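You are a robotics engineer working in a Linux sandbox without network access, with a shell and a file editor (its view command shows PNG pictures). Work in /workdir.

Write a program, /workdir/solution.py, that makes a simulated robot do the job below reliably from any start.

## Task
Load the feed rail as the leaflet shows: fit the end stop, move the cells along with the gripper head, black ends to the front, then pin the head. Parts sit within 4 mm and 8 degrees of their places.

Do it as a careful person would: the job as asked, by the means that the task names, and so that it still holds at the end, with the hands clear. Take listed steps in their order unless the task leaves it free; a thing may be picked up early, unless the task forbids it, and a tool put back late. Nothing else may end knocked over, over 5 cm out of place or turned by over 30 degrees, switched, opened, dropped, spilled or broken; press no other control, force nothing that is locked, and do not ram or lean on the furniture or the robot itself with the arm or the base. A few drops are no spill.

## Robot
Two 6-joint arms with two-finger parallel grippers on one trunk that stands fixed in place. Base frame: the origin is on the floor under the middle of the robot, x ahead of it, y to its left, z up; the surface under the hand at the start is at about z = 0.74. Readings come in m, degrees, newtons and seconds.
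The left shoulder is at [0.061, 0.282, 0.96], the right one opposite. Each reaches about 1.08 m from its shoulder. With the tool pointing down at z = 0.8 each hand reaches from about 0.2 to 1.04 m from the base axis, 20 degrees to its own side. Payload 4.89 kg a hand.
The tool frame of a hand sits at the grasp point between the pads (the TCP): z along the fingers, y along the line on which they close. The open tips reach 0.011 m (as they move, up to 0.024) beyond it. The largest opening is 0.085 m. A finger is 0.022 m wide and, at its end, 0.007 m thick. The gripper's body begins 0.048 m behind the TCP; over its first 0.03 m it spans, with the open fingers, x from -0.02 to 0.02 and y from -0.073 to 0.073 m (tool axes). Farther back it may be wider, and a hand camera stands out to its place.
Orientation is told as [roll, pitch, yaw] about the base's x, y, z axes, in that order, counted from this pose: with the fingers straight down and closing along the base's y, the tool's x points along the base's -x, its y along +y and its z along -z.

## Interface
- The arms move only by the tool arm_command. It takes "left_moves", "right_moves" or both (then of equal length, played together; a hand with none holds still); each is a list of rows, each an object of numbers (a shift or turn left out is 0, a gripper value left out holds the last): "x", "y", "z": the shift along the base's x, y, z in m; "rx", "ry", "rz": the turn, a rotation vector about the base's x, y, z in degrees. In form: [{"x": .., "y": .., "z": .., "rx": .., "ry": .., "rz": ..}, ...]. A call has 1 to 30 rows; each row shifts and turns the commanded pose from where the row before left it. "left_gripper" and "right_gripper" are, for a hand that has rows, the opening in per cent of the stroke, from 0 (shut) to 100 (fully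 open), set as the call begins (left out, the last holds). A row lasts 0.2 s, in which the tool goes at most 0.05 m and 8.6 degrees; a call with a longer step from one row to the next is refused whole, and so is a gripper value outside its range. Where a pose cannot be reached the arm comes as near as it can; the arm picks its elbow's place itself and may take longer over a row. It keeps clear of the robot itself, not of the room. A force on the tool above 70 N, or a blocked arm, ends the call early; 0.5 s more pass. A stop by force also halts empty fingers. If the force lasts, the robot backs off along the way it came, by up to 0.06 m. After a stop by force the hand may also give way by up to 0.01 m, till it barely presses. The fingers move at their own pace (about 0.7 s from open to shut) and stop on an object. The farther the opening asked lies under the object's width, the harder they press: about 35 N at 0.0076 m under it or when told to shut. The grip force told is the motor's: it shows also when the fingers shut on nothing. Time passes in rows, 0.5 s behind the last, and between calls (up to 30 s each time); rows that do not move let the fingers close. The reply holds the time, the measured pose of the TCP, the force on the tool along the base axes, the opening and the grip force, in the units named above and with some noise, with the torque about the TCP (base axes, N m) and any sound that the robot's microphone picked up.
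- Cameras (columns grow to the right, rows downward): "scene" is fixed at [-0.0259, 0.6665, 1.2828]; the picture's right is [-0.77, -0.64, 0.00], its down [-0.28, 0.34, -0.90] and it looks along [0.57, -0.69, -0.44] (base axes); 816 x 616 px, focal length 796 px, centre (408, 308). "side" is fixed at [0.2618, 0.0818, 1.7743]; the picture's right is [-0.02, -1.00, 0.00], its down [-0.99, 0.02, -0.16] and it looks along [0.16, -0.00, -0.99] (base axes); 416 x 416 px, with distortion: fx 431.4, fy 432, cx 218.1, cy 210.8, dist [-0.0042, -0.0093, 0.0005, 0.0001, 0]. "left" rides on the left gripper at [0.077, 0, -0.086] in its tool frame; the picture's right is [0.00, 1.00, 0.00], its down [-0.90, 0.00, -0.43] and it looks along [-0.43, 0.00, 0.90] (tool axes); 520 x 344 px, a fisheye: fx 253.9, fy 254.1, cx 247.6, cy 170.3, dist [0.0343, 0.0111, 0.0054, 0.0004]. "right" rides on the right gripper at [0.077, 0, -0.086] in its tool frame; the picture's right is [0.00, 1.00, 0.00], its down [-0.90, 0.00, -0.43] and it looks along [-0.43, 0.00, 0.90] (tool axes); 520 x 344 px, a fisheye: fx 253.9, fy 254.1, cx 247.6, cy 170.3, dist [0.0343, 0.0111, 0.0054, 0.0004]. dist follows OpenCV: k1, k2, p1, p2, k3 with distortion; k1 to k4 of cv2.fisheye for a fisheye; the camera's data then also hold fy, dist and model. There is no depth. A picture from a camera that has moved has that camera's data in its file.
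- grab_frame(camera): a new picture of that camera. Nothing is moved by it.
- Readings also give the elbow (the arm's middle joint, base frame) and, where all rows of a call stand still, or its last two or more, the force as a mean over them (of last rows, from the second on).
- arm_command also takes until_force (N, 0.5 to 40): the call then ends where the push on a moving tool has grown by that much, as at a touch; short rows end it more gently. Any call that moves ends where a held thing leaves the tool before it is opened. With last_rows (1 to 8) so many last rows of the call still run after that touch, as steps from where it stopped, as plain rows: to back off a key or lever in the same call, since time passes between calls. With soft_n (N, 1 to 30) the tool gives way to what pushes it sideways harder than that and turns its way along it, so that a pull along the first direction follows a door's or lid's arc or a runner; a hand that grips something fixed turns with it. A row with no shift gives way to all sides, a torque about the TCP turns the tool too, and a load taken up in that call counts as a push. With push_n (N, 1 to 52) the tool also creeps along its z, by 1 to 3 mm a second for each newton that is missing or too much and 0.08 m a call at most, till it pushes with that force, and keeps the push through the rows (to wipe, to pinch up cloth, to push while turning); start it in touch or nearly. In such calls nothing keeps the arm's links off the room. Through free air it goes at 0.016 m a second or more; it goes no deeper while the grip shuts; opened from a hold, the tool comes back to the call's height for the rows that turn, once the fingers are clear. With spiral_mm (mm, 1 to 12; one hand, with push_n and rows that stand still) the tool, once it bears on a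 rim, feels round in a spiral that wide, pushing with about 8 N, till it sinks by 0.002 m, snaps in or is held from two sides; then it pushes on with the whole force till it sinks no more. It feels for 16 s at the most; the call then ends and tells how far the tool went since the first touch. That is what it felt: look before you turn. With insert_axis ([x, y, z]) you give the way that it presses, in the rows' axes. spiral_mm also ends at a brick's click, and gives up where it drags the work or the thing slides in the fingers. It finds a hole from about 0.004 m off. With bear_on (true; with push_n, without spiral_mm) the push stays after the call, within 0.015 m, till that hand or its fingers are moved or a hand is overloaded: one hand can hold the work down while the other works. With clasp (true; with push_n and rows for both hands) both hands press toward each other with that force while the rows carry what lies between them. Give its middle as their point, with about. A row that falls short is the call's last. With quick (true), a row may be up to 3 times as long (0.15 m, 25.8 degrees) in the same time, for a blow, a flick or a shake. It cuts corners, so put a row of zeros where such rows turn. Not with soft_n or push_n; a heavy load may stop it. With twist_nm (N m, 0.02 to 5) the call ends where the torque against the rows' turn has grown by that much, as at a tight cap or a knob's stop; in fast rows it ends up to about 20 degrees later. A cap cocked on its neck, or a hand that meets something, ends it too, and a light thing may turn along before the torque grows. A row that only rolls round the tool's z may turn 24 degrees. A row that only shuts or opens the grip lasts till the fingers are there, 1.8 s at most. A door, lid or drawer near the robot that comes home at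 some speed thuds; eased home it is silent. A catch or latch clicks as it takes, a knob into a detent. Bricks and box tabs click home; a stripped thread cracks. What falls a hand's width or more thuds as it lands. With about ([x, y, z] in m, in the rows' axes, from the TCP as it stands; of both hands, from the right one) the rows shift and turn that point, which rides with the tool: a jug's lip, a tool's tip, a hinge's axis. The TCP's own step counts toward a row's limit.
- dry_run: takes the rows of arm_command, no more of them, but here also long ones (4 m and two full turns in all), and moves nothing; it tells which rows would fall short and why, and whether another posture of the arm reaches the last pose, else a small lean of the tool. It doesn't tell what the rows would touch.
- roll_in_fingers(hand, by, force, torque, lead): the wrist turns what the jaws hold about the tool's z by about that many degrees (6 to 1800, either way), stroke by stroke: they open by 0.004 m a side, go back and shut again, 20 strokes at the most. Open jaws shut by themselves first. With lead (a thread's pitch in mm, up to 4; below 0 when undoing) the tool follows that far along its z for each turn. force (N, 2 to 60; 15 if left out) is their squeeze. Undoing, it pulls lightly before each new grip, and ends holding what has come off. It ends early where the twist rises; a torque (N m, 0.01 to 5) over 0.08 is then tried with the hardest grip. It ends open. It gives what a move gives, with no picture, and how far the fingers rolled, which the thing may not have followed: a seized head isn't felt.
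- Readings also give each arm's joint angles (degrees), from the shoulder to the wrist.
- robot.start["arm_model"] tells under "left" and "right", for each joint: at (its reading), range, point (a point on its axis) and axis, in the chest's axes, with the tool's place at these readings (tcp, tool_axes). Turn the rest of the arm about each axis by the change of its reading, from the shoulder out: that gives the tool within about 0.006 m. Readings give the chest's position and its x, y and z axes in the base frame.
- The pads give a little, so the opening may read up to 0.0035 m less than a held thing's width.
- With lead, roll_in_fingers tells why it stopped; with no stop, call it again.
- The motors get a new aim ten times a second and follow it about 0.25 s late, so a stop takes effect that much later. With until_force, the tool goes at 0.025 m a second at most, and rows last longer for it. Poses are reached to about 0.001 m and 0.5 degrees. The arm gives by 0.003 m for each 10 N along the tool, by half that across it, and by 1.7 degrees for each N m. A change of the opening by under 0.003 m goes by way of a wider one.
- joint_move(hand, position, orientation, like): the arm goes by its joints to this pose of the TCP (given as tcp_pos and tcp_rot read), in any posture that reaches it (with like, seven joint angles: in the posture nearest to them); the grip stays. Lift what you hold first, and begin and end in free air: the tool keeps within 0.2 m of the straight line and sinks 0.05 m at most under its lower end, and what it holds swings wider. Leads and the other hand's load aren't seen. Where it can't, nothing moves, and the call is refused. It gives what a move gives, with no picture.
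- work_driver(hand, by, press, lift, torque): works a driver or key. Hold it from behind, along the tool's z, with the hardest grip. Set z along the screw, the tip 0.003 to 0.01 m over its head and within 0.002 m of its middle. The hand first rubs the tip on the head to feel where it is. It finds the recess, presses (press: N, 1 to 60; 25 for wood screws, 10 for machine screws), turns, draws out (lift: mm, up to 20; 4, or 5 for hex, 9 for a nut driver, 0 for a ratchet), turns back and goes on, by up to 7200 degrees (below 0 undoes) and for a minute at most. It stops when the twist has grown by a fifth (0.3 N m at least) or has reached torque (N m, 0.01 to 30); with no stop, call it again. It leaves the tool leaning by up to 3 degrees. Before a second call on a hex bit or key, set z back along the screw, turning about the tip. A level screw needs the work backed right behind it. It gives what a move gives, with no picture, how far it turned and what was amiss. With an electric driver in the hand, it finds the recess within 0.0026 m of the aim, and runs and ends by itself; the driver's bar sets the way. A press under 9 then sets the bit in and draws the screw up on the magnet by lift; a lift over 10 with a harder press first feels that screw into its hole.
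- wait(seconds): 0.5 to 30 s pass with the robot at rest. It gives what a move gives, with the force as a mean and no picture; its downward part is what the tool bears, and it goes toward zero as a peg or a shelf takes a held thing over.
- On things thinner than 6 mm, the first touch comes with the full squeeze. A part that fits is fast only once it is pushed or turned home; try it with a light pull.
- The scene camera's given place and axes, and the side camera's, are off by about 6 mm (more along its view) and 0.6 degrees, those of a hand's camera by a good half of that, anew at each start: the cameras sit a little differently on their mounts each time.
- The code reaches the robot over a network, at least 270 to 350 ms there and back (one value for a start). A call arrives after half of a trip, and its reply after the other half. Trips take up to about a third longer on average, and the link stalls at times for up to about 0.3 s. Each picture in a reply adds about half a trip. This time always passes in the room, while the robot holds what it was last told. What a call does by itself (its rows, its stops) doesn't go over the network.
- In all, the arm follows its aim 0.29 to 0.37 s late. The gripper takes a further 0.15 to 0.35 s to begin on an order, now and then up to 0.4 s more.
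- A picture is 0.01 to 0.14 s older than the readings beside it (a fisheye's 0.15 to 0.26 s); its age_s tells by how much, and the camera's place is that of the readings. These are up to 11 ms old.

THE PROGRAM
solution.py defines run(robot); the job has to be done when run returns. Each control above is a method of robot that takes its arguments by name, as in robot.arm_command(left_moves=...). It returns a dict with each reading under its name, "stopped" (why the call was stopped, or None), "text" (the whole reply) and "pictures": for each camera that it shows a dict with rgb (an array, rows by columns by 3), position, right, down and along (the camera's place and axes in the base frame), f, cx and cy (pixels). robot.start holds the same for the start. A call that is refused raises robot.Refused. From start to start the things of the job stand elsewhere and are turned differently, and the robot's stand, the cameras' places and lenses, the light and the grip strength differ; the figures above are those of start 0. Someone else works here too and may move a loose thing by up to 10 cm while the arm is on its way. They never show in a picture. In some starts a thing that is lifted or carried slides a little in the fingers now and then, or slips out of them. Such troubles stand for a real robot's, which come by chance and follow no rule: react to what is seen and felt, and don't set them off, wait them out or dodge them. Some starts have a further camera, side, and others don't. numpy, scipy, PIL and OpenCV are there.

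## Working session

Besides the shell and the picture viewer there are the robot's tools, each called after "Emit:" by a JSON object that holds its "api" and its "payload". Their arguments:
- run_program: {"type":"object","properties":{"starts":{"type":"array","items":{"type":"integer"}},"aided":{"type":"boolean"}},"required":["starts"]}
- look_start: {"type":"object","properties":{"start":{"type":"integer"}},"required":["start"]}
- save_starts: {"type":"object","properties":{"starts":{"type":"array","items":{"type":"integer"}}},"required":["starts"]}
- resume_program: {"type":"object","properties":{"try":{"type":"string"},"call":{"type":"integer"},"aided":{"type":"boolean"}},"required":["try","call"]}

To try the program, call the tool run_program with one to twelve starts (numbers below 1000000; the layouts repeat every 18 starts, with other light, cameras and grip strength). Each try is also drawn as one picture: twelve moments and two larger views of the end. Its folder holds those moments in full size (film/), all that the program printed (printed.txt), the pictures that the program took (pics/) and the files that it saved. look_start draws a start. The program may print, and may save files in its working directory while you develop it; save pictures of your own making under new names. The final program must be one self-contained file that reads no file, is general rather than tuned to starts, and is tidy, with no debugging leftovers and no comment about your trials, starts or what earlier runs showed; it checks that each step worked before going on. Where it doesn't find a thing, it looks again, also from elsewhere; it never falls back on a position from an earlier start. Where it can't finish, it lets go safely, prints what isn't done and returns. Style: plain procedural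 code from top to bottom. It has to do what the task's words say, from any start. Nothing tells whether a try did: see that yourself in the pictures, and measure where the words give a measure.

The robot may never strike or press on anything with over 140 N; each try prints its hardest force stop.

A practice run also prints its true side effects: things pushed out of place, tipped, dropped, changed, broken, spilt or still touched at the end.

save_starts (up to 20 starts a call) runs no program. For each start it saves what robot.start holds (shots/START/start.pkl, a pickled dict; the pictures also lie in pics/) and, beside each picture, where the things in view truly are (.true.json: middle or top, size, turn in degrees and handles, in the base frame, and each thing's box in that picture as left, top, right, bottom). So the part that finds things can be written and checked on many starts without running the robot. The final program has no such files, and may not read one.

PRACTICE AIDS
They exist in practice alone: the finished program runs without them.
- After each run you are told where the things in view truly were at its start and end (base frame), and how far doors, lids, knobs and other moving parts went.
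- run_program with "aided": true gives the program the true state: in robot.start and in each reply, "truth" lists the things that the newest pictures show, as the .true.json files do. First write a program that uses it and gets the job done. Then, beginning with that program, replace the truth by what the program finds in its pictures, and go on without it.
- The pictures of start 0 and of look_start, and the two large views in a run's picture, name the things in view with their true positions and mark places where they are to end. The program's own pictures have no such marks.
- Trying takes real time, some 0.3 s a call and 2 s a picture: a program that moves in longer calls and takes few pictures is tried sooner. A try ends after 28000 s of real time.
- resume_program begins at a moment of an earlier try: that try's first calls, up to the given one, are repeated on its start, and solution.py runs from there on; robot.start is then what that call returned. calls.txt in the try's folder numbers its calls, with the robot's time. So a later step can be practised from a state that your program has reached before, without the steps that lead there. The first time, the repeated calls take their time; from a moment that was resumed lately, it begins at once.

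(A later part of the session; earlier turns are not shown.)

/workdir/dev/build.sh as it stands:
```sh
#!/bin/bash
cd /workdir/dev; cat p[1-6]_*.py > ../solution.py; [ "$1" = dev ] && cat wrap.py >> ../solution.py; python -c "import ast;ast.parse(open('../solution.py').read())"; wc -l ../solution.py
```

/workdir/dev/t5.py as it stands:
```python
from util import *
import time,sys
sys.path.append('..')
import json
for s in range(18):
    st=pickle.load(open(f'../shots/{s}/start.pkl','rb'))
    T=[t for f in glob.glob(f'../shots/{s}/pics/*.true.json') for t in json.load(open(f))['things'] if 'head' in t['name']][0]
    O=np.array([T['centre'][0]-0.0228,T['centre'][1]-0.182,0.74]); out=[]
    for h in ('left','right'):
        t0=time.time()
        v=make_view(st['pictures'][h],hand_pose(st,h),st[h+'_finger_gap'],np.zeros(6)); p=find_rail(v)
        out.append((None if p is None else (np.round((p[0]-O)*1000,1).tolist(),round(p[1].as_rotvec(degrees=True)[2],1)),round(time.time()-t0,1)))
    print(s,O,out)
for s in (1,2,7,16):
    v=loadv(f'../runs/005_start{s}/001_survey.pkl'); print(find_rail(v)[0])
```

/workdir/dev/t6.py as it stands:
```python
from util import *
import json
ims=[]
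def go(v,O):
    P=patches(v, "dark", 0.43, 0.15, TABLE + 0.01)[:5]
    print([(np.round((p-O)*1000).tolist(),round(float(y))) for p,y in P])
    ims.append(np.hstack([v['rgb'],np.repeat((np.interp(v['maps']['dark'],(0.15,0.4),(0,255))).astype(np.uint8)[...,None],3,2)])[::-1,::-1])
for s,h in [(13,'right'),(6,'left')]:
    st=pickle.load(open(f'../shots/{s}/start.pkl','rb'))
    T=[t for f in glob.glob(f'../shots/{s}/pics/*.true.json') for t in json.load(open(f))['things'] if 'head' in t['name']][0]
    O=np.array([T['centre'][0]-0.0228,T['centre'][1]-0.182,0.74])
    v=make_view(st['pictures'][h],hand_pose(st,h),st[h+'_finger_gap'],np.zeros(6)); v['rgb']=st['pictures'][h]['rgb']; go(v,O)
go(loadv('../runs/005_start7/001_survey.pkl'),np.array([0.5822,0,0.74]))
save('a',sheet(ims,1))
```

```bash
cd /workdir/dev; cat p3_vision.py p4_fit.py
```

```text
HUES = {"red": (0, 13), "orange": (26, 11), "yellow": (49, 13), "blue": (224, 22)}
LEAST = {"dark": 0.4, "white": 0.5, **dict.fromkeys(HUES, 0.25)}


def tip_reach(gap):
    """How far the finger tips stand out beyond the TCP at this opening."""
    return 0.024 - 0.013 * (max(gap, 0) / 0.085) ** 2.3


def finger_solids(gap):
    """The gripper in its own frame: x ahead when it points down, z up."""
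    g, tip = gap / 2 / MM, tip_reach(gap) / MM
    solids = [box("dark", (-18, 18), (-75, 75), (57, 100))]
    for s in (-1, 1):
        solids.append(box("dark", (-11, 11), sorted((s * g, s * (g + 12))), (-tip, 39 - tip)))
        solids.append(box("dark", (-14, 14), sorted((s * (g + 2), s * (g + 36))), (35 - tip, 60)))
    return solids


def tone_maps(rgb):
    """Per tone, how much each pixel looks like it; the grey table sets the white balance."""
    image = cv2.GaussianBlur(rgb.astype(np.float32), (0, 0), 0.7)
    grey = image.mean(2)
    plain = (np.ptp(image, axis=2) < 0.3 * grey) & (grey > np.percentile(grey, 55))
    image /= np.median(image[plain] if plain.any() else image.reshape(-1, 3), axis=0) + 1
    hue, _, value = cv2.split(cv2.cvtColor(image, cv2.COLOR_RGB2HSV))
    colour = np.ptp(image, axis=2) / (value + 0.1)
    maps = {"rgb": image, "light": image.mean(2), "steel": image.mean(2), "dark": 1 - value, "white": image.min(2)}
    for tone, (middle, width) in HUES.items():
        maps[tone] = colour * np.exp(-(((hue - middle + 180) % 360 - 180) / width) ** 4)
    return maps


def mounted(view, mount):
    """The view with its camera corrected by a shift and a turn in the camera's own axes."""
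    position, axes = view["told"]
    return dict(view, eye=position + axes.apply(mount[:3]), axes=axes * Rot.from_rotvec(mount[3:]))


def make_view(picture, hand_pose, gap, mount):
    axes = Rot.from_matrix(np.column_stack([picture[k] for k in ("right", "down", "along")]))
    view = {
        "told": (np.array(picture["position"]), axes),
        "focal": np.array([picture["f"], picture["fy"]]),
        "middle": np.array([picture["cx"], picture["cy"]]),
        "dist": np.r_[np.array(picture["dist"])[::-1], 1],
        "maps": tone_maps(picture["rgb"]),
        "fingers": (finger_solids(gap), hand_pose),
    }
    return mounted(view, mount)


def project(view, points):
    d = (points - view["eye"]) @ view["axes"].as_matrix()
    r = np.hypot(d[..., :1], d[..., 1:2]) + 1e-12
    angle = np.minimum(np.arctan2(r, d[..., 2:]), 1.6)
    return view["middle"] + view["focal"] * d[..., :2] / r * angle * np.polyval(view["dist"], angle ** 2)


def rays(view, pixels):
    xy = (pixels - view["middle"]) / view["focal"]
    angle = r = np.linalg.norm(xy, axis=-1, keepdims=True) + 1e-12
    for _ in range(6):
        angle = r / np.polyval(view["dist"], angle ** 2)
    return np.concatenate([xy / r * np.sin(angle), np.cos(angle)], -1) @ view["axes"].as_matrix().T


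def in_picture(view, pixels):
    rows, columns = view["maps"]["light"].shape
    inside = ((pixels > 3) & (pixels < [columns - 4, rows - 4])).all(-1)
    return inside & (np.linalg.norm((pixels - view["middle"]) / view["focal"], axis=-1) < 1.0)


def sample(view, tone, pixels):
    """Values of a tone map at an (n, m, 2) array of pixels."""
    return cv2.remap(view["maps"][tone], pixels.astype(np.float32), None, cv2.INTER_LINEAR,
                     borderMode=cv2.BORDER_REPLICATE)


def first_hit(solids, eye, directions):
    """For each ray, the index of the first solid that it meets (-1: none) and how far that is."""
    d = np.where(np.abs(directions) < 1e-9, 1e-9, directions)
    index, depth = np.full(len(d), -1), np.full(len(d), np.inf)
    for i, (_, limits, is_round) in enumerate(solids):
        a, b = (limits[0] - eye) / d, (limits[1] - eye) / d
        enter, leave = np.minimum(a, b).max(1), np.maximum(a, b).min(1)
        if is_round:
            offset, radius = (eye - limits.mean(0))[:2], np.ptp(limits[:, 0]) / 2
            square, half = (d[:, :2] ** 2).sum(1), d[:, :2] @ offset
            root = np.sqrt(np.maximum(half ** 2 - square * (offset @ offset - radius ** 2), 0))
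            enter, leave = np.maximum(enter, (-half - root) / square), np.minimum(leave, (root - half) / square)
        hit = (enter < leave) & (enter > 0) & (enter < depth)
        index[hit], depth[hit] = i, enter[hit]
    return index, depth


def hidden(view, points, screens=()):
    """Which points lie behind the fingers or behind the given (solids, pose) pairs."""
    result = np.zeros(len(points), bool)
    for solids, pose in [view["fingers"], *screens]:
        eye = placed(inverse(pose), view["eye"])
        result |= first_hit(solids, eye, placed(inverse(pose), points) - eye)[1] < 0.99
    return result


def edge_points(solid, eye):
    """Points along the edges of a solid as seen from the eye, with the edges' directions."""
    _, limits, is_round = solid
    middle, half = limits.mean(0), np.ptp(limits, axis=0) / 2
    step = np.linalg.norm(eye - middle) / 90
    points, tangents, lines = [], [], []
    if is_round:
        angle = np.linspace(0, 2 * np.pi, int(2 * np.pi * half[0] / step) + 8, endpoint=False)
        radial = np.column_stack([np.cos(angle), np.sin(angle), 0 * angle])
        for s in (-1, 1):
            points.append(middle + radial * half[0] + s * half[2] * Z)
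            tangents.append(np.cross(Z, radial))
            away = eye - middle
            a = np.arctan2(away[1], away[0]) + s * np.arccos(min(half[0] / (np.hypot(*away[:2]) + 1e-9), 1))
            lines.append((middle + half[0] * np.array([np.cos(a), np.sin(a), 0]), 2))
    else:
        lines = [(middle + half * np.roll([0, a, b], axis), axis)
                 for axis in range(3) for a in (-1, 1) for b in (-1, 1)]
    for centre, axis in lines:
        count = min(int(2 * half[axis] / step), 40)
        along = np.linspace(-half[axis], half[axis], count + 2)[1:-1]
        points.append(centre + np.outer(along, np.eye(3)[axis]))
        tangents.append(np.tile(np.eye(3)[axis], (count, 1)))
    return np.vstack(points), np.vstack(tangents)


def outline(view, solids, pose, screens):
    """The visible outline of a model: points and outward directions in its frame, and their solids."""
    eye = placed(inverse(pose), view["eye"])
    parts = [edge_points(solid, eye) for solid in solids]
    points, tangents = np.vstack([p for p, _ in parts]), np.vstack([t for _, t in parts])
    owner = np.concatenate([np.full(len(p), i) for i, (p, _) in enumerate(parts)])
    sight = points - eye
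    across = unit(np.cross(sight, tangents)) * np.linalg.norm(sight, axis=1, keepdims=True)
    (a, depth_a), (b, depth_b) = (first_hit(solids, eye, sight + s * 0.002 * across) for s in (1, -1))
    across[a == owner] *= -1
    tones = np.array([solid[0] for solid in solids] + ["none"])
    keep = ((a == owner) | (b == owner)) & (tones[a] != tones[b]) & (np.minimum(depth_a, depth_b) > 0.97)
    keep &= (tones[a] != "skip") & (tones[b] != "skip")
    keep &= (np.where(a == owner, depth_a, depth_b) > 0.9) & in_picture(view, project(view, placed(pose, points)))
    points, across, owner = points[keep], across[keep], owner[keep]
    free = ~hidden(view, placed(pose, points + 0.008 * across), screens)
    return points[free], across[free], owner[free]


def match_edges(view, solids, pose, reach, screens=()):
    """Pair a model's outline with the picture's edges within reach (pixels)."""
    points, across, owner = outline(view, solids, pose, screens)
    pixels = project(view, placed(pose, points))
    normals = unit(project(view, placed(pose, points + 0.002 * across)) - pixels)
    shift, found = np.zeros(len(points)), np.zeros(len(points), bool)
    steps = np.arange(-reach - 1.5, reach + 1.6, 0.5)
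    tones = np.array([solid[0] for solid in solids])[owner]
    for tone in set(tones):
        group = tones == tone
        track = pixels[group, None] + steps[:, None] * normals[group, None]
        like, rgb = sample(view, tone, track), sample(view, "rgb", track)
        drop = like[:, :-6] - like[:, 6:]
        if tone == "steel":
            drop = np.abs(drop)
        slope = np.linalg.norm(rgb[:, 2:] - rgb[:, :-2], axis=2)
        merit = np.clip(drop, 0, 0.25) * slope[:, 2:-2] * np.exp(-(steps[3:-3] / (reach + 1)) ** 2)
        row, k = np.arange(len(track)), merit.argmax(1)
        found[group] = drop[row, k] > 0.08
        near = np.clip(k[:, None] + np.arange(5), 0, slope.shape[1] - 1)
        weight = np.take_along_axis(slope, near, 1) ** 4 + 1e-12
        shift[group] = (weight * steps[1:-1][near]).sum(1) / weight.sum(1)
    worth = np.where(tones == "steel", 0.3, 1)
    return {"points": points[found], "normals": normals[found], "owner": owner[found], "count": worth.sum(),
            "pixels": (pixels + shift[:, None] * normals)[found], "close": worth[found & (np.abs(shift) < 1.2)].sum()}


def edge_errors(view, pose, match):
    return ((project(view, placed(pose, match["points"])) - match["pixels"]) * match["normals"]).sum(1)




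def nudged(pose, change):
    """The pose after a shift and a turn (radians) about its own origin."""
    return pose[0] + change[:3], Rot.from_rotvec(change[3:]) * pose[1]


def freedom(shifts, turns, frame=UPRIGHT):
    """How far a fit may move a model along the axes of a frame: shifts in mm and turns in degrees."""
    return np.kron(np.eye(2), frame.as_matrix()) * np.r_[np.ones(3) * shifts * MM, np.ones(3) * np.radians(turns)]


def fit_edges(scene, solids, size, reaches, screens=()):
    """Find the numbers x for which the (view, pose) pairs scene(x) lay a model on the pictures' edges.

    Returns x and the share of the model's outline that then fits.
    """
    def errors(x):
        pixels = np.concatenate([edge_errors(view, pose, m) for (view, pose), m in zip(scene(x), matches)])
        return np.r_[x, np.sign(pixels) * np.sqrt(np.log1p((4 * pixels / reach) ** 2))]

    x = np.zeros(size)
    for reach in reaches:
        matches = [match_edges(view, solids, pose, reach, screens) for view, pose in scene(x)]
        x = least_squares(errors, x, max_nfev=4).x
    return x, sum(m["close"] for m in matches) / (sum(m["count"] for m in matches) + 3)


def fit_pose(view, solids, guess, free, screens=(), reach=8):
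    """The pose near a guess at which a model fits the view, and its share of fitting outline."""
    x, share = fit_edges(lambda x: [(view, nudged(guess, free @ x))], solids, 6, (reach, 4, 3, 2, 2), screens)
    return nudged(guess, free @ x), share


def colours_agree(view, solids, pose, screens):
    """Whether the picture has a part's own colours where the part would be seen."""
    eye = placed(inverse(pose), view["eye"])
    for i, (tone, limits, _) in enumerate(solids[:2]):
        points = np.random.default_rng(0).uniform(*limits, (200, 3))
        points = placed(pose, points[first_hit(solids, eye, points - eye)[0] == i])
        points = points[in_picture(view, project(view, points)) & ~hidden(view, points, screens)]
        if tone in LEAST and (not len(points) or np.median(sample(view, tone, project(view, points)[None])) < LEAST[tone]):
            return False
    return True


def fit_part(view, kind, guesses, free, screens=()):
    """The pose of a part that fits best, in outline and colours, and its share of fitting outline."""
    best = None, 0.55
    for guess in guesses:
        pose, share = fit_pose(view, PARTS[kind]["solids"], guess, free, screens)
        if share > best[1] and colours_agree(view, PARTS[kind]["solids"], pose, screens):
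            best = pose, share
        if best[1] > 0.95:
            break
    return best


def fit_mount(views, solids, pose):
    """Fit the camera's seat on the hand together with the pose of a model that all views show."""
    seat, free = freedom(4, 0.4), freedom(20, (0.05, 0.05, 5))
    x, share = fit_edges(lambda x: [(mounted(view, seat @ x[:6]), nudged(pose, free @ x[6:])) for view in views],
                         solids, 12, (10, 7, 4, 3, 2, 2))
    return seat @ x[:6], nudged(pose, free @ x[6:]), share


def patches(view, tone, length, width, height, screens=()):
    """Level patches of a tone and size that stand out at this height: (point, yaw), the clearest first."""
    step = min(width / 7, 0.007)
    a, b = np.mgrid[-128:128, -128:128] * step
    grid = np.dstack([view["eye"][0] + a, view["eye"][1] + b, np.full(a.shape, height)])
    pixels = project(view, grid)
    covered = hidden(view, grid[::2, ::2].reshape(-1, 3), screens).reshape(128, 128).repeat(2, 0).repeat(2, 1)
    seen = in_picture(view, pixels) & ~covered
    ramp = {"dark": (0.4, 0.65), "white": (0.7, 1.3)}.get(tone, (0.1, 0.4))
    spectra = fft.rfft2(np.float32([np.interp(sample(view, tone, pixels), ramp, (0, 1)) * seen, seen]))

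    def mean(mask):
        like, cover = fft.irfft2(spectra * fft.rfft2(fft.ifftshift(np.float32(mask / mask.sum()))))
        return like / (cover + 0.01), cover

    yaws = np.arange(0, 180, 150 * step / length if length > 1.5 * width else 180)
    scores = []
    for yaw in np.radians(yaws):
        along, across = np.abs(a * np.cos(yaw) + b * np.sin(yaw)), np.abs(b * np.cos(yaw) - a * np.sin(yaw))
        beyond = np.maximum(along - length / 2, across - width / 2) / step
        inner, inner_seen = mean((beyond > -3) & (beyond < 0))
        rim, rim_seen = mean((beyond > 0.5) & (beyond < 3))
        scores.append((inner - rim) * (inner_seen > 0.7) * (rim_seen > 0.4))
    score, which = np.max(scores, 0), np.argmax(scores, 0)
    peaks = np.argwhere((score == cv2.dilate(score, np.ones((11, 11)))) & (score > 0.15))
    return [(grid[i, j], yaws[which[i, j]]) for i, j in sorted(peaks, key=lambda k: -score[tuple(k)])]


def rest_poses(kind, yaw):
    """The ways a part can rest: the height of its coloured body above the table, and its turn."""
    if kind == "end stop":
        poses = [(0.014, turn(Z, yaw) * turn(X, a)) for a in (0, 90, -90)]
        return poses + [(0.03, turn(Z, a) * turn(Y, 90)) for a in range(0, 360, 45)]
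    if kind == "lock pin":
        return [(0.046, UPRIGHT)] + [(0.009, turn(Z, a) * turn(Y, 83)) for a in range(0, 360, 30)]
    return [(0.014, turn(Z, yaw + a) * turn(Y, 90)) for a in ((0,) if kind == "divider" else (180, 0))]


def find_parts(view, kind, floor, allowed, screens):
    """The parts of a kind that rest at this height in the allowed places: (pose, share) pairs."""
    solids = PARTS[kind]["solids"]
    tone, limits, _ = solids[0]
    width, _, length = np.sort(np.ptp(limits, axis=0))
    level = rest_poses(kind, 0)[0][0]
    found = []
    for point, yaw in [p for p in patches(view, tone, length, width, floor + level, screens) if allowed(p[0])][:6]:
        sight = point - view["eye"]
        guesses = [(point + sight * (height - level) / sight[2] - rotation.apply(limits.mean(0)), rotation)
                   for height, rotation in rest_poses(kind, yaw)]
        pose, share = fit_part(view, kind, guesses, freedom((6, 6, 3), (3, 3, 10)), screens)
        if pose:
            found.append((pose, share))
    return found


def rail_solids(slide):
    return RAIL + [(tone, limits - slide * Y, is_round) for tone, limits, is_round in HEAD]


def find_rail(view):
    """The pose of the rail, if the view shows it."""
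    free = freedom((20, 20, 3), (0.05, 0.05, 5))
    for point, yaw in patches(view, "dark", 0.43, 0.15, TABLE + 0.01)[:4]:
        for rotation in (turn(Z, yaw - 90), turn(Z, yaw + 90)):
            guess = placed((point, rotation), [-0.02, -0.01, -0.01]), rotation
            pose, share = fit_pose(view, rail_solids(0), guess, free, reach=14)
            if share > 0.75:
                return pose
    return None
```

```bash
cd /workdir/dev; cat p5_arm.py p6_job.py
```

```text
def make_arm(robot, side):
    arm = {"robot": robot, "side": side, "reading": robot.start, "mount": np.zeros(6), "parked": False,
           "shoulder": np.add(robot.start["chest position"], robot.start["arm_model"][side]["point"][0])}
    arm["aim"] = hand_pose(arm)
    return arm


def hand_pose(arm):
    position, angles = (arm["reading"][arm["side"] + name] for name in ("_tcp_pos", "_tcp_rot"))
    return np.array(position), Rot.from_euler("xyz", angles, degrees=True)


def finger_gap(arm):
    return arm["reading"][arm["side"] + "_finger_gap"]


def overreach(arm, pose):
    """By how much a pose lies beyond the arm's easy reach."""
    wrist = placed(pose, 0.24 * Z) - arm["shoulder"]
    return np.hypot(np.hypot(*wrist[:2]) - 0.11, wrist[2]) - 0.79


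def hand_angles(arm, pose):
    """Roll, pitch and yaw of a pose, and how far that yaw turns the last joint from its middle."""
    wrist = placed(pose, 0.24 * Z) - arm["shoulder"]
    aside = np.sign(arm["shoulder"][1]) * np.arcsin(min(0.133 / np.hypot(*wrist[:2]), 1))
    middle = np.degrees(np.arctan2(wrist[1], wrist[0]) + aside)
    roll, pitch, yaw = pose[1].as_euler("xyz", degrees=True)
    twist = (yaw - middle + 180) % 360 - 180
    return (roll, pitch, middle + twist), twist


def move(arm, poses, step=0.04, opening=None, **options):
    """Take the hand through the poses, with the fingers at this opening; False if it was stopped."""
    path = [arm["aim"]]
    for pose in poses:
        start, end = (np.r_[p[0], hand_angles(arm, p)[0]] for p in (path[-1], pose))
        count = int(max(np.linalg.norm((end - start)[:3]) / step, np.abs(end - start)[3:].sum() / 8)) + 1
        path += [(v[:3], Rot.from_euler("xyz", v[3:], degrees=True)) for v in np.linspace(start, end, count + 1)[1:]]
    steps = [np.r_[b[0] - a[0], (b[1] * a[1].inv()).as_rotvec(degrees=True)] for a, b in zip(path, path[1:])]
    rows = [dict(zip(("x", "y", "z", "rx", "ry", "rz"), s.tolist())) for s in steps] + [{}]
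    if opening is not None:
        options[arm["side"] + "_gripper"] = min(100 * opening / OPEN, 100)
    for first in range(0, len(rows), 30):
        arm["reading"] = arm["robot"].arm_command(**{arm["side"] + "_moves": rows[first:first + 30]}, **options)
        stopped = arm["reading"]["stopped"]
        if stopped:
            break

    # Rows count from the commanded pose, which the measured one only scatters about.
    now, aim = hand_pose(arm), path[-1]
    if stopped and steps:
        k = np.argmin([np.linalg.norm(p[0] - now[0]) for p in path[1:]])
        way = unit(steps[k][:3])
        aim = path[k][0] + way * (way @ (now[0] - path[k][0])), path[k + 1][1]
    error = np.r_[now[0] - aim[0], (now[1] * aim[1].inv()).as_rotvec()]
    near = np.linalg.norm(error[:3]) < 0.004 and np.linalg.norm(error[3:]) < 0.03
    arm["aim"] = nudged(aim, 0.2 * error) if near and (not stopped or "as was asked" in stopped) else now
    arm["parked"] = False
    return not stopped


def raised(pose, height):
    """The pose, lifted to this height if it is lower."""
    return np.maximum(pose[0], [-np.inf, -np.inf, height]), pose[1]


def backed(pose, distance):
    """The pose, drawn back along the fingers."""
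    return placed(pose, distance * Z), pose[1]


def travel(arm, pose, opening=OPEN):
    """Take the empty hand to a pose, above everything that stands in front of the leaflet."""
    for _ in range(2):
        move(arm, [raised(arm["aim"], TABLE + 0.19), raised(pose, TABLE + 0.19), pose], opening=opening)
        if np.linalg.norm(hand_pose(arm)[0] - pose[0]) < 0.005:
            return True
    return False


def park(arm):
    if not arm["parked"]:
        place = np.array([0.45, 1.07 * arm["shoulder"][1], 1.1])
        arm["parked"] = move(arm, [raised(arm["aim"], 1.0), (place, UPRIGHT)], opening=OPEN)


def look(arm):
    arm["reading"] = arm["robot"].grab_frame(camera=arm["side"])
    return make_view(arm["reading"]["pictures"][arm["side"]], hand_pose(arm), finger_gap(arm), arm["mount"])


def look_at(arm, spot, distance, angles=(0, 10, 0)):
    """A view of a spot in the rail's frame; the hand leans back where it would not reach."""
    target = placed(arm["rail"], spot)
    axis = unit(np.cross(target - arm["shoulder"], Z))
    for lean in range(0, 45, 5):
        rotation = turn(axis, lean) * arm["rail"][1] * Rot.from_euler("xyz", angles, degrees=True)
        pose = target + rotation.apply(distance * np.array([-0.3, 0, 0.954]) - CAMERA), rotation
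        if overreach(arm, pose) < 0:
            travel(arm, pose)
            break
    return look(arm)


def hand_points(gap):
    """Points that fill the gripper, its camera and the wrist, in the hand's frame."""
    bulk = [box("dark", (-95, -40), (-18, 18), (68, 110)), box("dark", (-42, 42), (-42, 42), (85, 200))]
    grids = [np.meshgrid(*[np.linspace(a, b, min(int((b - a) / 0.006), 10) + 2) for a, b in limits.T])
             for _, limits, _ in finger_solids(gap) + bulk]
    return np.vstack([np.stack(grid, -1).reshape(-1, 3) for grid in grids])


def clashes(arm, pose, points, slide):
    """Whether the hand, at this pose, would meet the table, the rail or the leaflet."""
    points = placed(combined(inverse(arm["rail"]), pose), points)
    points = points[points[:, 2] < 0.27]
    return (points[:, 2] < 0.0005).any() or any(
        ((points > limits[0] - MM) & (points < limits[1] + MM)).all(1).any()
        for _, limits, _ in rail_solids(slide) + LEAFLET)


def take_arm(job, side):
    """The arm that works next; the other one gets out of its way."""
    park(job["left" if side == "right" else "right"])
    return job[side]


def locate_rail(job):
    """A rough pose of the rail: from where the hands are, else from above other parts of the table."""
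    for side in ("right", "left"):
        rail = find_rail(look(job[side]))
        if rail:
            return rail
    for side, x, y in [("right", 0.5, 0), ("right", 0.7, -0.1), ("right", 0.35, -0.1), ("right", 0.55, -0.35),
                       ("left", 0.7, 0.2), ("left", 0.5, 0.35)]:
        arm = take_arm(job, side)
        travel(arm, (np.array([x, y, 1.12]), UPRIGHT))
        rail = find_rail(look(arm))
        if rail:
            return rail
    return None


def calibrate(arm, rail):
    """Find how this hand's camera sits and where this arm has the rail, from five sides."""
    arm["rail"], s = rail, np.sign(arm["shoulder"][1])
    stations = [(0.02, 0.11, 0.3, (0, 10, 0)), (0.02, 0.08, 0.25, (0, 0, -50 * s)), (0.02, 0.03, 0.25, (20 * s, 0, 0)),
                (0.02, 0.12, 0.25, (-20 * s, 0, 50 * s)), (-0.1, 0.08, 0.32, (0, 10, 0))]
    for _ in range(2):
        views = [look_at(arm, (x, s * y, 0.06), distance, angles) for x, y, distance, angles in stations]
        arm["mount"], arm["rail"], share = fit_mount(views, rail_solids(0), arm["rail"])
        if share > 0.7:
            return True
    return False


def rail_screen(job, arm):
    return [(rail_solids(job["slide"]), arm["rail"])]


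def loose_parts(job, arm, view, kind):
    """The parts of a kind that the view shows lying on the rail or on the table around it."""
    def on_rail(point):
        x, y, _ = placed(inverse(arm["rail"]), point)
        return -0.03 < x < 0.07 and (0.025 if kind in ROW_OF_CELLS else -0.19) < y < 0.165

    def on_table(point):
        x, y, _ = placed(inverse(arm["rail"]), point)
        return x < 0.15 and y < 0.4 and not (-0.05 < x < 0.09 and abs(y - 0.01) < 0.205)

    screens = rail_screen(job, arm)
    found = find_parts(view, kind, TABLE + 0.056, on_rail, screens) if job["mishap"] else []
    return found + sorted(find_parts(view, kind, TABLE, on_table, screens), key=lambda part: -part[1])


def sightings(job, arm, kind):
    """Look for a part from one station after another, and yield each pose at which one is seen."""
    near = (-0.12, 0.06) if kind in ROW_OF_CELLS else (-0.11, -0.18)
    for x, y in [near, (-0.02, 0.08), (-0.02, -0.15), (-0.16, -0.08), (-0.14, 0.24), (-0.1, -0.36), near]:
        for pose, _ in loose_parts(job, arm, look_at(arm, (x, y, 0.02), 0.35), kind):
            yield pose


def seat_of(arm, kind, offset=(0, 0, 0)):
    """The pose of a part in its seat, shifted by so many mm."""
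    return combined(arm["rail"], (np.add(PARTS[kind]["seat"], offset) * MM, PARTS[kind]["level"]))


def like_poses(kind, pose):
    """The turns of a resting part that cannot be told apart, with a slight tilt taken as none."""
    x, y, z = pose[1].as_matrix().T
    if kind in ROW_OF_CELLS:
        z = unit(z * [1, 1, abs(z[2]) > 0.12])
        y, spins = unit(np.cross(z, Z)), (0, 25, -25)
    elif z[2] > 0.96:
        y, z = unit(y * [1, 1, 0]) if kind == "end stop" else Y, Z
        spins = (0, 180) if kind == "end stop" else range(0, 360, 45)
    else:
        y, spins = y if kind == "end stop" else unit(np.cross(z, Z)), (0, 180)
    rotation = Rot.from_matrix(np.column_stack([np.cross(y, z), y, z]))
    flips = (0, 180) if kind == "divider" else (0,)
    return [(pose[0], rotation * turn(X, flip) * turn(Z, spin)) for flip in flips for spin in spins]


def plan_grip(job, arm, kind, pose):
    """The easiest way to grip a part and seat it: the hand's pose at the grip and the part's pose in it."""
    part = PARTS[kind]
    twists = {"end stop": (0, 90, -90), "lock pin": (0, 45, -45, 90, -90)}.get(kind, (0, 180))
    options = []
    for twist in twists:
        for pitch in (0, -15, 15, -30, 30, -45, 45):
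            rotation = turn(Z, twist) * turn(Y, pitch)
            depth = 0.012 + 0.00012 * abs(pitch)
            hand = part["grip"] * MM * (kind not in ROW_OF_CELLS or abs(pitch) < 30) * Z + rotation.apply(depth * Z), rotation
            held = combined(inverse(hand), (np.zeros(3), part["level"]))
            for like in like_poses(kind, pose):
                ends = [combined(p, inverse(held)) for p in (like, seat_of(arm, kind))]
                tilts = [np.degrees(np.arccos(min(end[1].apply(Z)[2], 1))) for end in ends]
                turns = np.abs([hand_angles(arm, end)[1] for end in ends])
                carried = [raised(end, TABLE + (part["carry"] + 30) * MM) for end in ends]
                if max(tilts) < 55 and max(turns) < 170 and max(overreach(arm, end) for end in carried) < 0:
                    cost = sum(tilts) / 15 + (turns[0] / 120) ** 2 + turns[1] / 360 + abs(np.sin(np.radians(twist)))
                    cost += 3 * sum(same_pose(ends[0], other, 0.015, 12) for other in job["blocked"])
                    options.append((cost, ends, held))
    spread, shut = hand_points((part["width"] + 14) * MM), hand_points(part["width"] * MM)
    for _, (grip, seat), held in sorted(options, key=lambda option: option[0]):
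        if not clashes(arm, grip, spread, job["slide"]) and not clashes(arm, seat, shut, job["slide"]):
            return grip, held
    return None


def same_pose(a, b, distance, degrees):
    return np.linalg.norm(a[0] - b[0]) < distance and np.degrees((a[1] * b[1].inv()).magnitude()) < degrees


def holds(arm, kind):
    return abs(finger_gap(arm) - PARTS[kind]["width"] * MM) < 0.004


def approach(job, arm, kind, pose):
    """Bring the open hand over a part until a close look agrees with where the hand is; returns the plan."""
    plan = plan_grip(job, arm, kind, pose)
    for _ in range(4):
        if not plan or not travel(arm, backed(plan[0], 0.06)):
            return None
        found = [p for p, _ in loose_parts(job, arm, look(arm), kind)]
        if not found:
            return None
        pose = min(found, key=lambda p: np.linalg.norm(p[0] - pose[0]))
        last, plan = plan, plan_grip(job, arm, kind, pose)
        if plan and same_pose(plan[0], last[0], 0.02, 15):
            return plan
    return None


def pick(job, arm, kind, grip):
    """Come down over the part and shut the fingers; where it is not caught, back off."""
    width = PARTS[kind]["width"] * MM
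    move(arm, [backed(grip, 0.025)], step=0.015, opening=width + 0.014)
    move(arm, [grip], step=0.004, until_force=6)
    if np.linalg.norm(hand_pose(arm)[0] - grip[0]) < 0.005:
        move(arm, [], opening=0)
        if holds(arm, kind):
            return True
        move(arm, [], opening=width + 0.014)
    job["blocked"].append(grip)
    move(arm, [backed(grip, 0.06)], step=0.015)
    return False


def see_held(job, arm, kind, held):
    """Where the part now lies in the fingers, or None if it is not seen there."""
    view, hand = look(arm), hand_pose(arm)
    guesses = [held]
    if kind.endswith("cell"):
        guesses += [(held[0] + held[1].apply([0, 0, z]), held[1] * turn(X, 180)) for z in (0, -0.009)]
    slid = [nudged(held, np.array([x, 0, z, 0, tilt, 0])) for tilt in (0, 0.2, -0.2, 0.45, -0.45)
            for x in (0, 0.009, -0.009) for z in (0, -0.007, 0.007)]
    free = freedom((3, 0.5, 3), (0.7, 2, 0.7) if kind == "lock pin" else (0.7, 4, 3), hand[1])
    for trials, enough in ((guesses, 0.75), (slid, 0.55)):
        pose, share = fit_part(view, kind, [combined(hand, g) for g in trials], free, rail_screen(job, arm))
        if pose and share > enough:
            return combined(inverse(hand), pose)
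    return None


def seated(arm, kind, pose):
    """Whether a part at this pose sits in its seat; a cell may lie anywhere in the load zone."""
    offset, rotation = combined(inverse(seat_of(arm, kind)), pose)
    x, y, z = np.abs(PARTS[kind]["level"].apply(offset))
    lean = np.degrees(np.arccos(min(rotation.apply(Z)[2], 1)))
    return x < 0.0035 and y < (0.055 if kind in ROW_OF_CELLS else 0.0035) and z < 0.0028 and lean < 6


def insert(job, arm, kind, held):
    """Carry the gripped part to its seat and lower it in, a little elsewhere each time that it catches."""
    part = PARTS[kind]

    def hand_at(offset):
        return combined(seat_of(arm, kind, offset), inverse(held))

    height = part["carry"] - part["seat"][2]
    before, over = hand_at((-100, 0, height)), hand_at((0, 0, height))
    if not move(arm, [raised(arm["aim"], over[0][2]), before, over], step=0.02) or not holds(arm, kind):
        return False
    held = see_held(job, arm, kind, held)
    if not held or not move(arm, [hand_at((0, 0, height))], step=0.015):
        return False
    for x, y in [(0, 0), (0, 0), (1.3, 0), (-1.3, 0), (0, 1.3), (0, -1.3), (2.6, 0), (-2.6, 0), (0, 2.6), (0, -2.6)]:
        way = [hand_at(np.add(offset, (x, y, 0))) for offset in part["way in"]]
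        if way[0][1].apply(Z)[2] < 0.5 or overreach(arm, way[0]) > 0.015:
            return False
        move(arm, [raised(arm["aim"], way[0][0][2]), way[0]], step=0.008)
        move(arm, way[1:], step=0.002, until_force=part["touch"])
        if not holds(arm, kind):
            return False
        held = see_held(job, arm, kind, held) or held
        if seated(arm, kind, combined(hand_pose(arm), held)):
            return True
    return False


def let_go(arm, kind):
    move(arm, [], opening=(PARTS[kind]["width"] + 9) * MM)
    move(arm, [backed(arm["aim"], 0.03), raised(backed(arm["aim"], 0.03), arm["aim"][0][2] + 0.07)], step=0.02)


def put_back(arm, kind, grip):
    """Set the held part down where it was taken."""
    height = TABLE + (PARTS[kind]["carry"] + 30) * MM
    move(arm, [raised(arm["aim"], height), raised(grip, height), backed(grip, 0.035)], step=0.02)
    move(arm, [backed(grip, -0.003)], step=0.002, until_force=3)
    let_go(arm, kind)


def seen_seated(job, arm, kind):
    """Look, if need be from several sides, whether the part has stayed in its seat."""
    shifts = (0, 12, -12, 25, -25, 40, -40) if kind in ROW_OF_CELLS else (0,)
    guesses = [seat_of(arm, kind, (0, y, 0)) for y in shifts]
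    for angles in ((0, -5, 0), (15, 0, 0), (-15, 10, 0)):
        view = look_at(arm, np.multiply(PARTS[kind]["seat"], MM), 0.21, angles)
        pose, _ = fit_part(view, kind, guesses, freedom((3, 8, 2), 2, arm["rail"][1]), rail_screen(job, arm))
        if pose and seated(arm, kind, pose):
            return True
    return False


def fit_in(job, kind):
    """Find a part of this kind and put it into its seat; after a miss or a slip, find it anew."""
    sides = ["left", "right"] if kind in ROW_OF_CELLS else ["right", "left"]
    job["mishap"], job["blocked"] = False, []
    for _ in range(6):
        plan = None
        for side in sides:
            arm = take_arm(job, side)
            plan = next(filter(None, (approach(job, arm, kind, pose) for pose in sightings(job, arm, kind))), None)
            if plan:
                break
        if not plan:
            return False
        if not pick(job, arm, kind, plan[0]):
            continue
        if insert(job, arm, kind, plan[1]):
            let_go(arm, kind)
        elif holds(arm, kind):
            put_back(arm, kind, plan[0])
        if seen_seated(job, arm, kind):
            return True
        job["mishap"] = True
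    return False


def find_slide(job, arm, view):
    """How far the head has been slid from its rear end, or None if it is not seen."""
    for slide in sorted(np.arange(0, STROKE + 0.01, 0.01), key=lambda s: abs(s - job["slide"])):
        guess = combined(arm["rail"], (-slide * Y, UPRIGHT))
        pose, share = fit_pose(view, HEAD, guess, freedom((0.3, 8, 0.3), 0, arm["rail"][1]))
        if share > 0.65:
            return -placed(inverse(arm["rail"]), pose[0])[1]
    return None


def stroke_head(job, stay):
    """Take the head by its knob and push it home; unless it is to stay, draw it back again."""
    arm = take_arm(job, "left")

    def knob_at(slide):
        return combined(arm["rail"], (KNOB - slide * Y, UPRIGHT))

    for attempt in range(3):
        if attempt:
            slide = find_slide(job, arm, look_at(arm, (0.02, 0.1, 0.08), 0.24))
            if slide is None:
                continue
            job["slide"] = slide
        travel(arm, backed(knob_at(job["slide"]), 0.035), opening=0.04)
        if move(arm, [knob_at(job["slide"])], step=0.005, until_force=6):
            move(arm, [], opening=0)
        home = False
        if abs(finger_gap(arm) - 0.022) < 0.004:
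            move(arm, [knob_at(STROKE + 0.0025)], step=0.006, until_force=15)
            home = np.linalg.norm(hand_pose(arm)[0] - knob_at(STROKE)[0]) < 0.003
            job["slide"] = STROKE if home and stay else 0.002
            if not (home and stay):
                move(arm, [knob_at(job["slide"])], step=0.015)
        move(arm, [], opening=0.04)
        move(arm, [backed(arm["aim"], 0.05)], step=0.02)
        if home:
            return True
    return False


def row_complete(job):
    """Look whether the head is home and each cell lies in its place, with its black end to the front."""
    arm = take_arm(job, "left")
    unseen, home = set(range(len(ROW_OF_CELLS))), False
    for y, angles in ((-0.04, (0, -5, 0)), (-0.08, (0, -15, 0)), (0, (0, 10, 0))):
        view = look_at(arm, (0, y, 0.07), 0.23, angles)
        slide = find_slide(job, arm, view)
        home |= slide is not None and abs(slide - STROKE) < 0.002
        for i in list(unseen):
            kind = ROW_OF_CELLS[i]
            pose = seat_of(arm, kind, (0, -PARTS[kind]["seat"][1] - 21.3 * (len(ROW_OF_CELLS) - 1 - i), 0))
            if colours_agree(view, PARTS[kind]["solids"], pose, rail_screen(job, arm)):
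                unseen.remove(i)
        if home and not unseen:
            return True
    return False


def load_rail(job):
    """Work through the leaflet; returns what is not done, or None."""
    rail = locate_rail(job)
    if not rail or not all(calibrate(take_arm(job, side), rail) for side in ("left", "right")):
        return "the rail was not found, so nothing is fitted"
    if not fit_in(job, "end stop"):
        return "the end stop, the cells and the pin are not fitted"
    for number, kind in enumerate(ROW_OF_CELLS, 1):
        if not fit_in(job, kind):
            return f"piece {number} of the row ({kind}), those after it and the pin are not fitted"
        if not stroke_head(job, stay=number == len(ROW_OF_CELLS)):
            return f"the head did not push piece {number} home; those after it and the pin are not fitted"
    if not row_complete(job):
        return "the row does not look as the leaflet shows, and the head is not pinned"
    if not fit_in(job, "lock pin"):
        return "the head is not pinned"
    return None


def run(robot):
    job = {"left": make_arm(robot, "left"), "right": make_arm(robot, "right"), "slide": 0}
    undone = load_rail(job)
    for side in ("left", "right"):
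        park(job[side])
    print(f"Not finished: {undone}." if undone else "The rail is loaded and the head is pinned.")
```

```bash
cd /workdir/dev; cat util.py wrap.py t10.py vis.py sh1.py; cat ../truth.py
```

```text
import glob,pickle,os
for f in sorted(glob.glob('/workdir/dev/p[1-6]_*.py')): exec(compile(open(f).read(),f,'exec'))
MODELS={k:p['solids'] for k,p in PARTS.items()}
from vis import save,sheet
def hand_pose(r,h): return np.array(r[h+'_tcp_pos']),Rot.from_euler('xyz',r[h+'_tcp_rot'],degrees=True)
def loadv(f,mount=np.zeros(6)):
    d=pickle.load(open(f,'rb')); r=d['r']; pic=d['pic']
    h=min(('left','right'),key=lambda h:np.linalg.norm(np.array(r[h+'_tcp_pos'])-pic['position']))
    if isinstance(mount,dict): mount=mount[h]
    v=make_view(pic,hand_pose(r,h),r[h+'_finger_gap'],mount); v['rgb']=pic['rgb']; v['truth']=d.get('truth'); v['hand']=h; v['r']=r; v['file']=f
    return v
def overlay(v,items,k=3,crop=None,fingers=False,gamma=0.75):
    im=cv2.resize((255*(v['rgb']/255.)**gamma).astype(np.uint8),None,fx=k,fy=k,interpolation=cv2.INTER_CUBIC)
    allp=[]
    if fingers: items=items+[(v['fingers'][0],v['fingers'][1],None)]
    for solids,pose,scr in items:
        vv=v if scr is not None else dict(v,fingers=([],pose))
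        pts,_,own=outline(vv,solids,pose,scr or [])
        uv=project(v,placed(pose,pts)); allp.append(uv)
        for u in uv: cv2.circle(im,tuple(np.round(((u+.5)*k-.5)*16).astype(int).tolist()),16,(0,255,0),-1,cv2.LINE_AA,4)
    if crop:
        c=np.round((allp[0].mean(0) if len(allp[0]) else np.array([260,170]))*k).astype(int)
        im=np.pad(im,((crop,crop),(crop,crop),(0,0)))[c[1]+crop//2:c[1]+crop//2+crop,c[0]+crop//2:c[0]+crop//2+crop]
    return im[::-1,::-1]


import pickle as _pk, time as _tm
_N = [0]; _T = [None]
def _mm(v): return np.round(np.asarray(v) * 1000, 1).tolist()
def _ps(p): return None if p is None else (_mm(p[0]), np.round(p[1].as_euler("xyz", degrees=True)).astype(int).tolist())
def _ax(p): return None if p is None else (_mm(p[0]), np.round(p[1].apply(Z), 2).tolist())
def _log(*a):
    with open("log.txt", "a") as f: print(*a, file=f)
def _near(p):
    c = [t for t in (_T[0] or []) if t["name"][:3] in ("tri", "rou", "end", "loc")]
    if not c: return ""
    t = min(c, key=lambda t: np.linalg.norm(np.array(t["centre"]) - p))
    return f"true {t['centre']} {t['yaw']} {t['tilt']} err {_mm(p - t['centre'])}"
_look, _move = look, move
def look(arm):
    import sys
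    v = _look(arm); _N[0] += 1; r = arm["reading"]; _T[0] = r.get("truth")
    f = sys._getframe(1)
    while f.f_code.co_name in ("look_at",): f = f.f_back
    pic = dict(r["pictures"][arm["side"]])
    _pk.dump(dict(pic=pic, truth=r.get("truth"), mount=arm["mount"], rail=arm.get("rail"), r={k: x for k, x in r.items() if k not in ("pictures", "truth")}), open(f"{_N[0]:03d}_{f.f_code.co_name}.pkl", "wb"))
    return v
def move(arm, poses, step=0.04, opening=None, **o):
    ok = _move(arm, poses, step, opening, **o); r = arm["reading"]
    odd = [l for l in r["text"].split("\n") if "heard" in l or "reach" in l or "short" in l]
    if (r["stopped"] and "as was asked" not in r["stopped"]) or odd:
        print("!!", r["time"], r["stopped"], odd); _log("!!", r["time"], r["stopped"], odd, _ps(hand_pose(arm)))
    if "until_force" in o: _log("   guarded", r["time"], "touch" if r["stopped"] else "free", _mm(hand_pose(arm)[0] - poses[-1][0]), r[arm["side"] + "_wrist_force"], "gap", _mm(finger_gap(arm)))
    return ok
def _wrap(name, show):
    g = globals()[name]
    def f(*a, **k):
        out = g(*a, **k); _log(f"[{_N[0]}]", name, show(out, *a, **k)); return out
    globals()[name] = f
_wrap("calibrate", lambda o, arm, rail: (o, arm["side"], _mm(arm["mount"][:3]), _ps(arm["rail"])))
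_wrap("loose_parts", lambda o, job, arm, v, kind: (kind, [(_ax(p), round(float(s), 2), _near(p[0])) for p, s in o]))
_wrap("approach", lambda o, job, arm, kind, p: (arm["side"], o and _ps(o[0])))
_wrap("pick", lambda o, job, arm, *a: (o, _mm(finger_gap(arm)), arm["reading"][arm["side"] + "_grasp_force"]))
_wrap("see_held", lambda o, job, arm, kind, h: (_ax(o), o and _near(placed(hand_pose(arm), o[0]))))
_wrap("seated", lambda o, arm, kind, p: (o, kind, _mm(p[0] - seat_of(arm, kind)[0]), np.round(p[1].apply(Z), 3).tolist()))
for _n in ("insert", "put_back", "seen_seated", "fit_in", "stroke_head", "row_complete", "find_slide"):
    _wrap(_n, lambda o, *a, **k: (o, [x for x in a if isinstance(x, str)]))
from util import *
import json,time
class R: pass
for s in range(18):
    r=R(); r.start=pickle.load(open(f'../shots/{s}/start.pkl','rb'))
    T={(t['name'],tuple(t['centre'])):t for f in glob.glob(f'../shots/{s}/pics/*.true.json') for t in json.load(open(f))['things']}.values()
    H=[t for t in T if 'head' in t['name']][0]; O=np.array([H['centre'][0]-0.0228,H['centre'][1]-0.182,0.74])
    job={'left':make_arm(r,'left'),'right':make_arm(r,'right'),'slide':0,'blocked':[]}
    for h in('left','right'): job[h]['rail']=(O,UPRIGHT)
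    out=[]; t0=time.time()
    def sh(h,k,p):
        pl=plan_grip(job,job[h],k,p)
        if not pl: return None
        return [np.round(hand_angles(job[h],e)[0]).astype(int).tolist() for e in (pl[0],combined(seat_of(job[h],k),inverse(pl[1])))]
    for t in T:
        c=np.array(t['centre'])
        if t['name']=='end stop': job['slide']=0; out.append(('stop',sh('right','end stop',(c,turn(Z,t['yaw']+90)))))
        if t['name']=='lock pin': job['slide']=0.149; out.append(('pin',sh('right','lock pin',(c,UPRIGHT))))
        if 'divider' in t['name']:
            job['slide']=0
            for a in (0,180): out.append(('cell',sh('left','white cell',(c,turn(Z,t['yaw']+90+a)*turn(Y,-90)))))
    print(s,sorted(out,key=lambda o:o[0]),round(time.time()-t0,1))
import pickle,cv2,numpy as np,json
def load(f):
    if f.endswith('.pkl'): return pickle.load(open(f,'rb'))['pic']
    p=json.load(open(f.replace('.png','.json')))
    p={k:(np.array(v) if isinstance(v,list) else v) for k,v in p.items()}
    p['rgb']=cv2.imread(f)[:,:,::-1].copy()
    return p
def project(pic,P):
    d=np.asarray(P,float)-pic['position']
    x,y,z=d@pic['right'],d@pic['down'],d@pic['along']
    if pic.get('model')=='fisheye':
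        r=np.hypot(x,y)+1e-12; t=np.arctan2(r,z); k=pic['dist']
        s=t*(1+k[0]*t**2+k[1]*t**4+k[2]*t**6+k[3]*t**8)/r
    else: s=1/z
    return np.stack([pic['cx']+pic['f']*x*s,pic['cy']+pic.get('fy',pic['f'])*y*s],-1)
def ray(pic,uv):
    uv=np.asarray(uv,float)
    a=(uv[...,0]-pic['cx'])/pic['f']; b=(uv[...,1]-pic['cy'])/pic.get('fy',pic['f'])
    if pic.get('model')=='fisheye':
        td=np.hypot(a,b)+1e-12; t=td.copy(); k=pic['dist']
        for _ in range(10): t=td/(1+k[0]*t**2+k[1]*t**4+k[2]*t**6+k[3]*t**8)
        a,b,c=a/td*np.sin(t),b/td*np.sin(t),np.cos(t)
    else: c=np.ones_like(a)
    d=a[...,None]*pic['right']+b[...,None]*pic['down']+c[...,None]*pic['along']
    return d/np.linalg.norm(d,axis=-1,keepdims=True)
def plane(pic,o,u,v,w,h,res):
    a,b=np.meshgrid((np.arange(int(w/res))+.5)*res-w/2,(np.arange(int(h/res))+.5)*res-h/2)
    P=np.array(o)+a[...,None]*np.array(u)+b[...,None]*np.array(v)
    m=project(pic,P).astype(np.float32)
    return cv2.remap(pic['rgb'],m[...,0],m[...,1],cv2.INTER_CUBIC)
def tri(obs):
    A=np.zeros((3,3));b=np.zeros(3)
    for pic,uv in obs:
        d=ray(pic,uv); M=np.eye(3)-np.outer(d,d); A+=M; b+=M@pic['position']
    P=np.linalg.solve(A,b)
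    return P,[np.round(project(p,P)-uv,1) for p,uv in obs]
def save(name,im,gamma=1):
    im=(255*(im/255.)**gamma).astype(np.uint8)
    cv2.imwrite('/workdir/v/'+name+'.png',im[:,:,::-1] if im.ndim==3 else im)
def sheet(ims,n):
    ims=list(ims)
    while len(ims)%n: ims.append(np.zeros_like(ims[0]))
    return np.vstack([np.hstack(ims[i:i+n]) for i in range(0,len(ims),n)])
def top(pic,c,w,h,res=0.0003,grid=0.01):
    im=plane(pic,c,[0,-1,0],[-1,0,0],w,h,res).copy()
    im=(255*(im/255.)**0.7).astype(np.uint8)
    if grid:
        for y in np.arange(np.ceil((c[1]-w/2)/grid),(c[1]+w/2)/grid):
            u=int(round((c[1]+w/2-y*grid)/res-.5)); cv2.line(im,(u,0),(u,12),(255,0,0),1)
            if y%2==0: cv2.putText(im,'%d'%round(y*grid*1000),(u-12,24),0,0.38,(255,0,0),1)
        for x in np.arange(np.ceil((c[0]-h/2)/grid),(c[0]+h/2)/grid):
            v=int(round((c[0]+h/2-x*grid)/res-.5)); cv2.line(im,(0,v),(12,v),(255,0,0),1)
            if x%2==0: cv2.putText(im,'%d'%round(x*grid*1000),(14,v+4),0,0.38,(255,0,0),1)
    return im
from util import *
import sys
def im(f):
    v=pickle.load(open(f,'rb'))['pic']['rgb']; return (255*(v/255.)**0.8).astype(np.uint8)[::-1,::-1]
d=sys.argv[1]; names=sys.argv[3:]
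fs=[sorted(glob.glob(f'../runs/{d}/*{n}.pkl'))[0] for n in names]
save('a',sheet([im(f) for f in fs],int(sys.argv[2])))
import json,glob,sys
def truth(s):
    out={}
    for f in glob.glob(f'shots/{s}/pics/*.true.json'):
        for t in json.load(open(f))['things']:
            k=(t['name'],tuple(t['centre']))
            out[k]=t
    return list(out.values())
if __name__=='__main__':
  for s in map(int,sys.argv[1:]):
    print('---',s)
    for t in sorted(truth(s),key=lambda t:(t['name'],t['centre'][1])):
        print('  ',{k:v for k,v in t.items() if k not in('box','size')})
```

```bash
cd /workdir/dev; export OMP_NUM_THREADS=1; sed -i 's/def hand_pose(r,h)/def hp(r,h)/; s/make_view(pic,hand_pose(r,h)/make_view(pic,hp(r,h)/' util.py; sed -i 's/hand_pose(\([a-z]\+\),\([a-z]\+\))/hp(\1,\2)/g' t5.py t6.py; python t10.py
```

```text
0 [('cell', [[0, 0, 10], [0, 0, 0]]), ('cell', [[0, 0, 10], [0, 0, -180]]), ('pin', [[0, 0, 0], [0, 0, 0]]), ('stop', [[0, 0, 16], [0, 0, 0]])] 0.2
1 [('cell', [[0, 0, -7], [0, 0, 0]]), ('cell', [[0, 0, -7], [0, 0, -180]]), ('pin', [[0, 0, 0], [0, 0, 0]]), ('stop', [[0, 0, -3], [0, 0, 0]])] 0.2
2 [('cell', [[0, 0, 0], [0, 0, 0]]), ('cell', [[0, 0, 0], [0, 0, -180]]), ('pin', [[0, 0, 0], [0, 0, 0]]), ('stop', [[0, 0, 16], [0, 0, 0]])] 0.2
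3 [('cell', [[0, 0, -14], [0, 0, 0]]), ('cell', [[0, 0, -14], [0, 0, -180]]), ('pin', [[0, 0, 0], [0, 0, 0]]), ('stop', [[0, 0, 9], [0, 0, 0]])] 0.2
4 [('cell', [[0, 0, 1], [0, 0, 0]]), ('cell', [[0, 0, 1], [0, 0, -180]]), ('pin', [[0, 0, 0], [0, 0, 0]]), ('stop', [[0, 0, 10], [0, 0, 0]])] 0.2
5 [('cell', [[0, 0, 5], [0, 0, 0]]), ('cell', [[0, 0, 5], [0, 0, -180]]), ('pin', [[0, 0, 0], [0, 0, 0]]), ('stop', [[0, 0, -6], [0, 0, 0]])] 0.2
6 [('cell', [[0, 0, 0], [0, 0, 0]]), ('cell', [[0, 0, 0], [0, 0, -180]]), ('pin', [[0, 0, 0], [0, 0, 0]]), ('stop', [[0, 0, 21], [0, 0, 0]])] 0.2
7 [('cell', [[0, 0, -6], [0, 0, 0]]), ('cell', [[0, 0, -6], [0, 0, -180]]), ('pin', [[0, 0, 0], [0, 0, 0]]), ('stop', [[0, 0, 40], [0, 0, 0]])] 0.2
8 [('cell', [[0, 0, 0], [0, 0, 0]]), ('cell', [[0, 0, 0], [0, 0, -180]]), ('pin', [[0, 0, 0], [0, 0, 0]]), ('stop', [[0, 0, -9], [0, 0, 0]])] 0.2
9 [('cell', [[0, 0, 5], [0, 0, 0]]), ('cell', [[0, 0, 5], [0, 0, -180]]), ('pin', [[0, 0, 0], [0, 0, 0]]), ('stop', [[0, 0, 67], [0, 0, 0]])] 0.2
10 [('cell', [[0, 0, -8], [0, 0, 0]]), ('cell', [[0, 0, -8], [0, 0, -180]]), ('pin', [[0, 0, 0], [0, 0, 0]]), ('stop', [[0, 0, 6], [0, 0, 0]])] 0.2
11 [('cell', [[0, 0, -4], [0, 0, 0]]), ('cell', [[0, 0, -4], [0, 0, -180]]), ('pin', [[0, 0, 0], [0, 0, 0]]), ('stop', [[0, 0, 14], [0, 0, 0]])] 0.2
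12 [('cell', [[0, 0, 15], [0, 0, 0]]), ('cell', [[0, 0, 15], [0, 0, -180]]), ('pin', [[0, 0, 0], [0, 0, 0]]), ('stop', [[0, 0, 91], [0, 0, 0]])] 0.2
13 [('cell', [[0, 0, 5], [0, 0, 0]]), ('cell', [[0, 0, 5], [0, 0, -180]]), ('pin', [[0, 0, 0], [0, 0, 0]]), ('stop', [[0, 0, -21], [0, 0, 0]])] 0.2
14 [('cell', [[0, 0, -7], [0, 0, 0]]), ('cell', [[0, 0, -7], [0, 0, -180]]), ('pin', [[0, 0, 0], [0, 0, 0]]), ('stop', [[0, 0, -4], [0, 0, 0]])] 0.2
15 [('cell', [[0, 0, -18], [0, 0, 0]]), ('cell', [[0, 0, -18], [0, 0, -180]]), ('pin', [[0, 0, 0], [0, 0, 0]]), ('stop', [[0, 0, -18], [0, 0, 0]])] 0.2
16 [('cell', [[0, 0, -15], [0, 0, 0]]), ('cell', [[0, 0, -15], [0, 0, -180]]), ('pin', [[0, -15, 0], [0, -15, 0]]), ('stop', [[0, 0, 10], [0, 0, 0]])] 0.1
17 [('cell', [[0, 0, 6], [0, 0, 0]]), ('cell', [[0, 0, 6], [0, 0, -180]]), ('pin', [[0, 0, 0], [0, 0, 0]]), ('stop', [[0, 0, -24], [0, 0, 0]])] 0.2
```

```bash
cd /workdir/dev; ./build.sh dev
```

```text
915 ../solution.py
```

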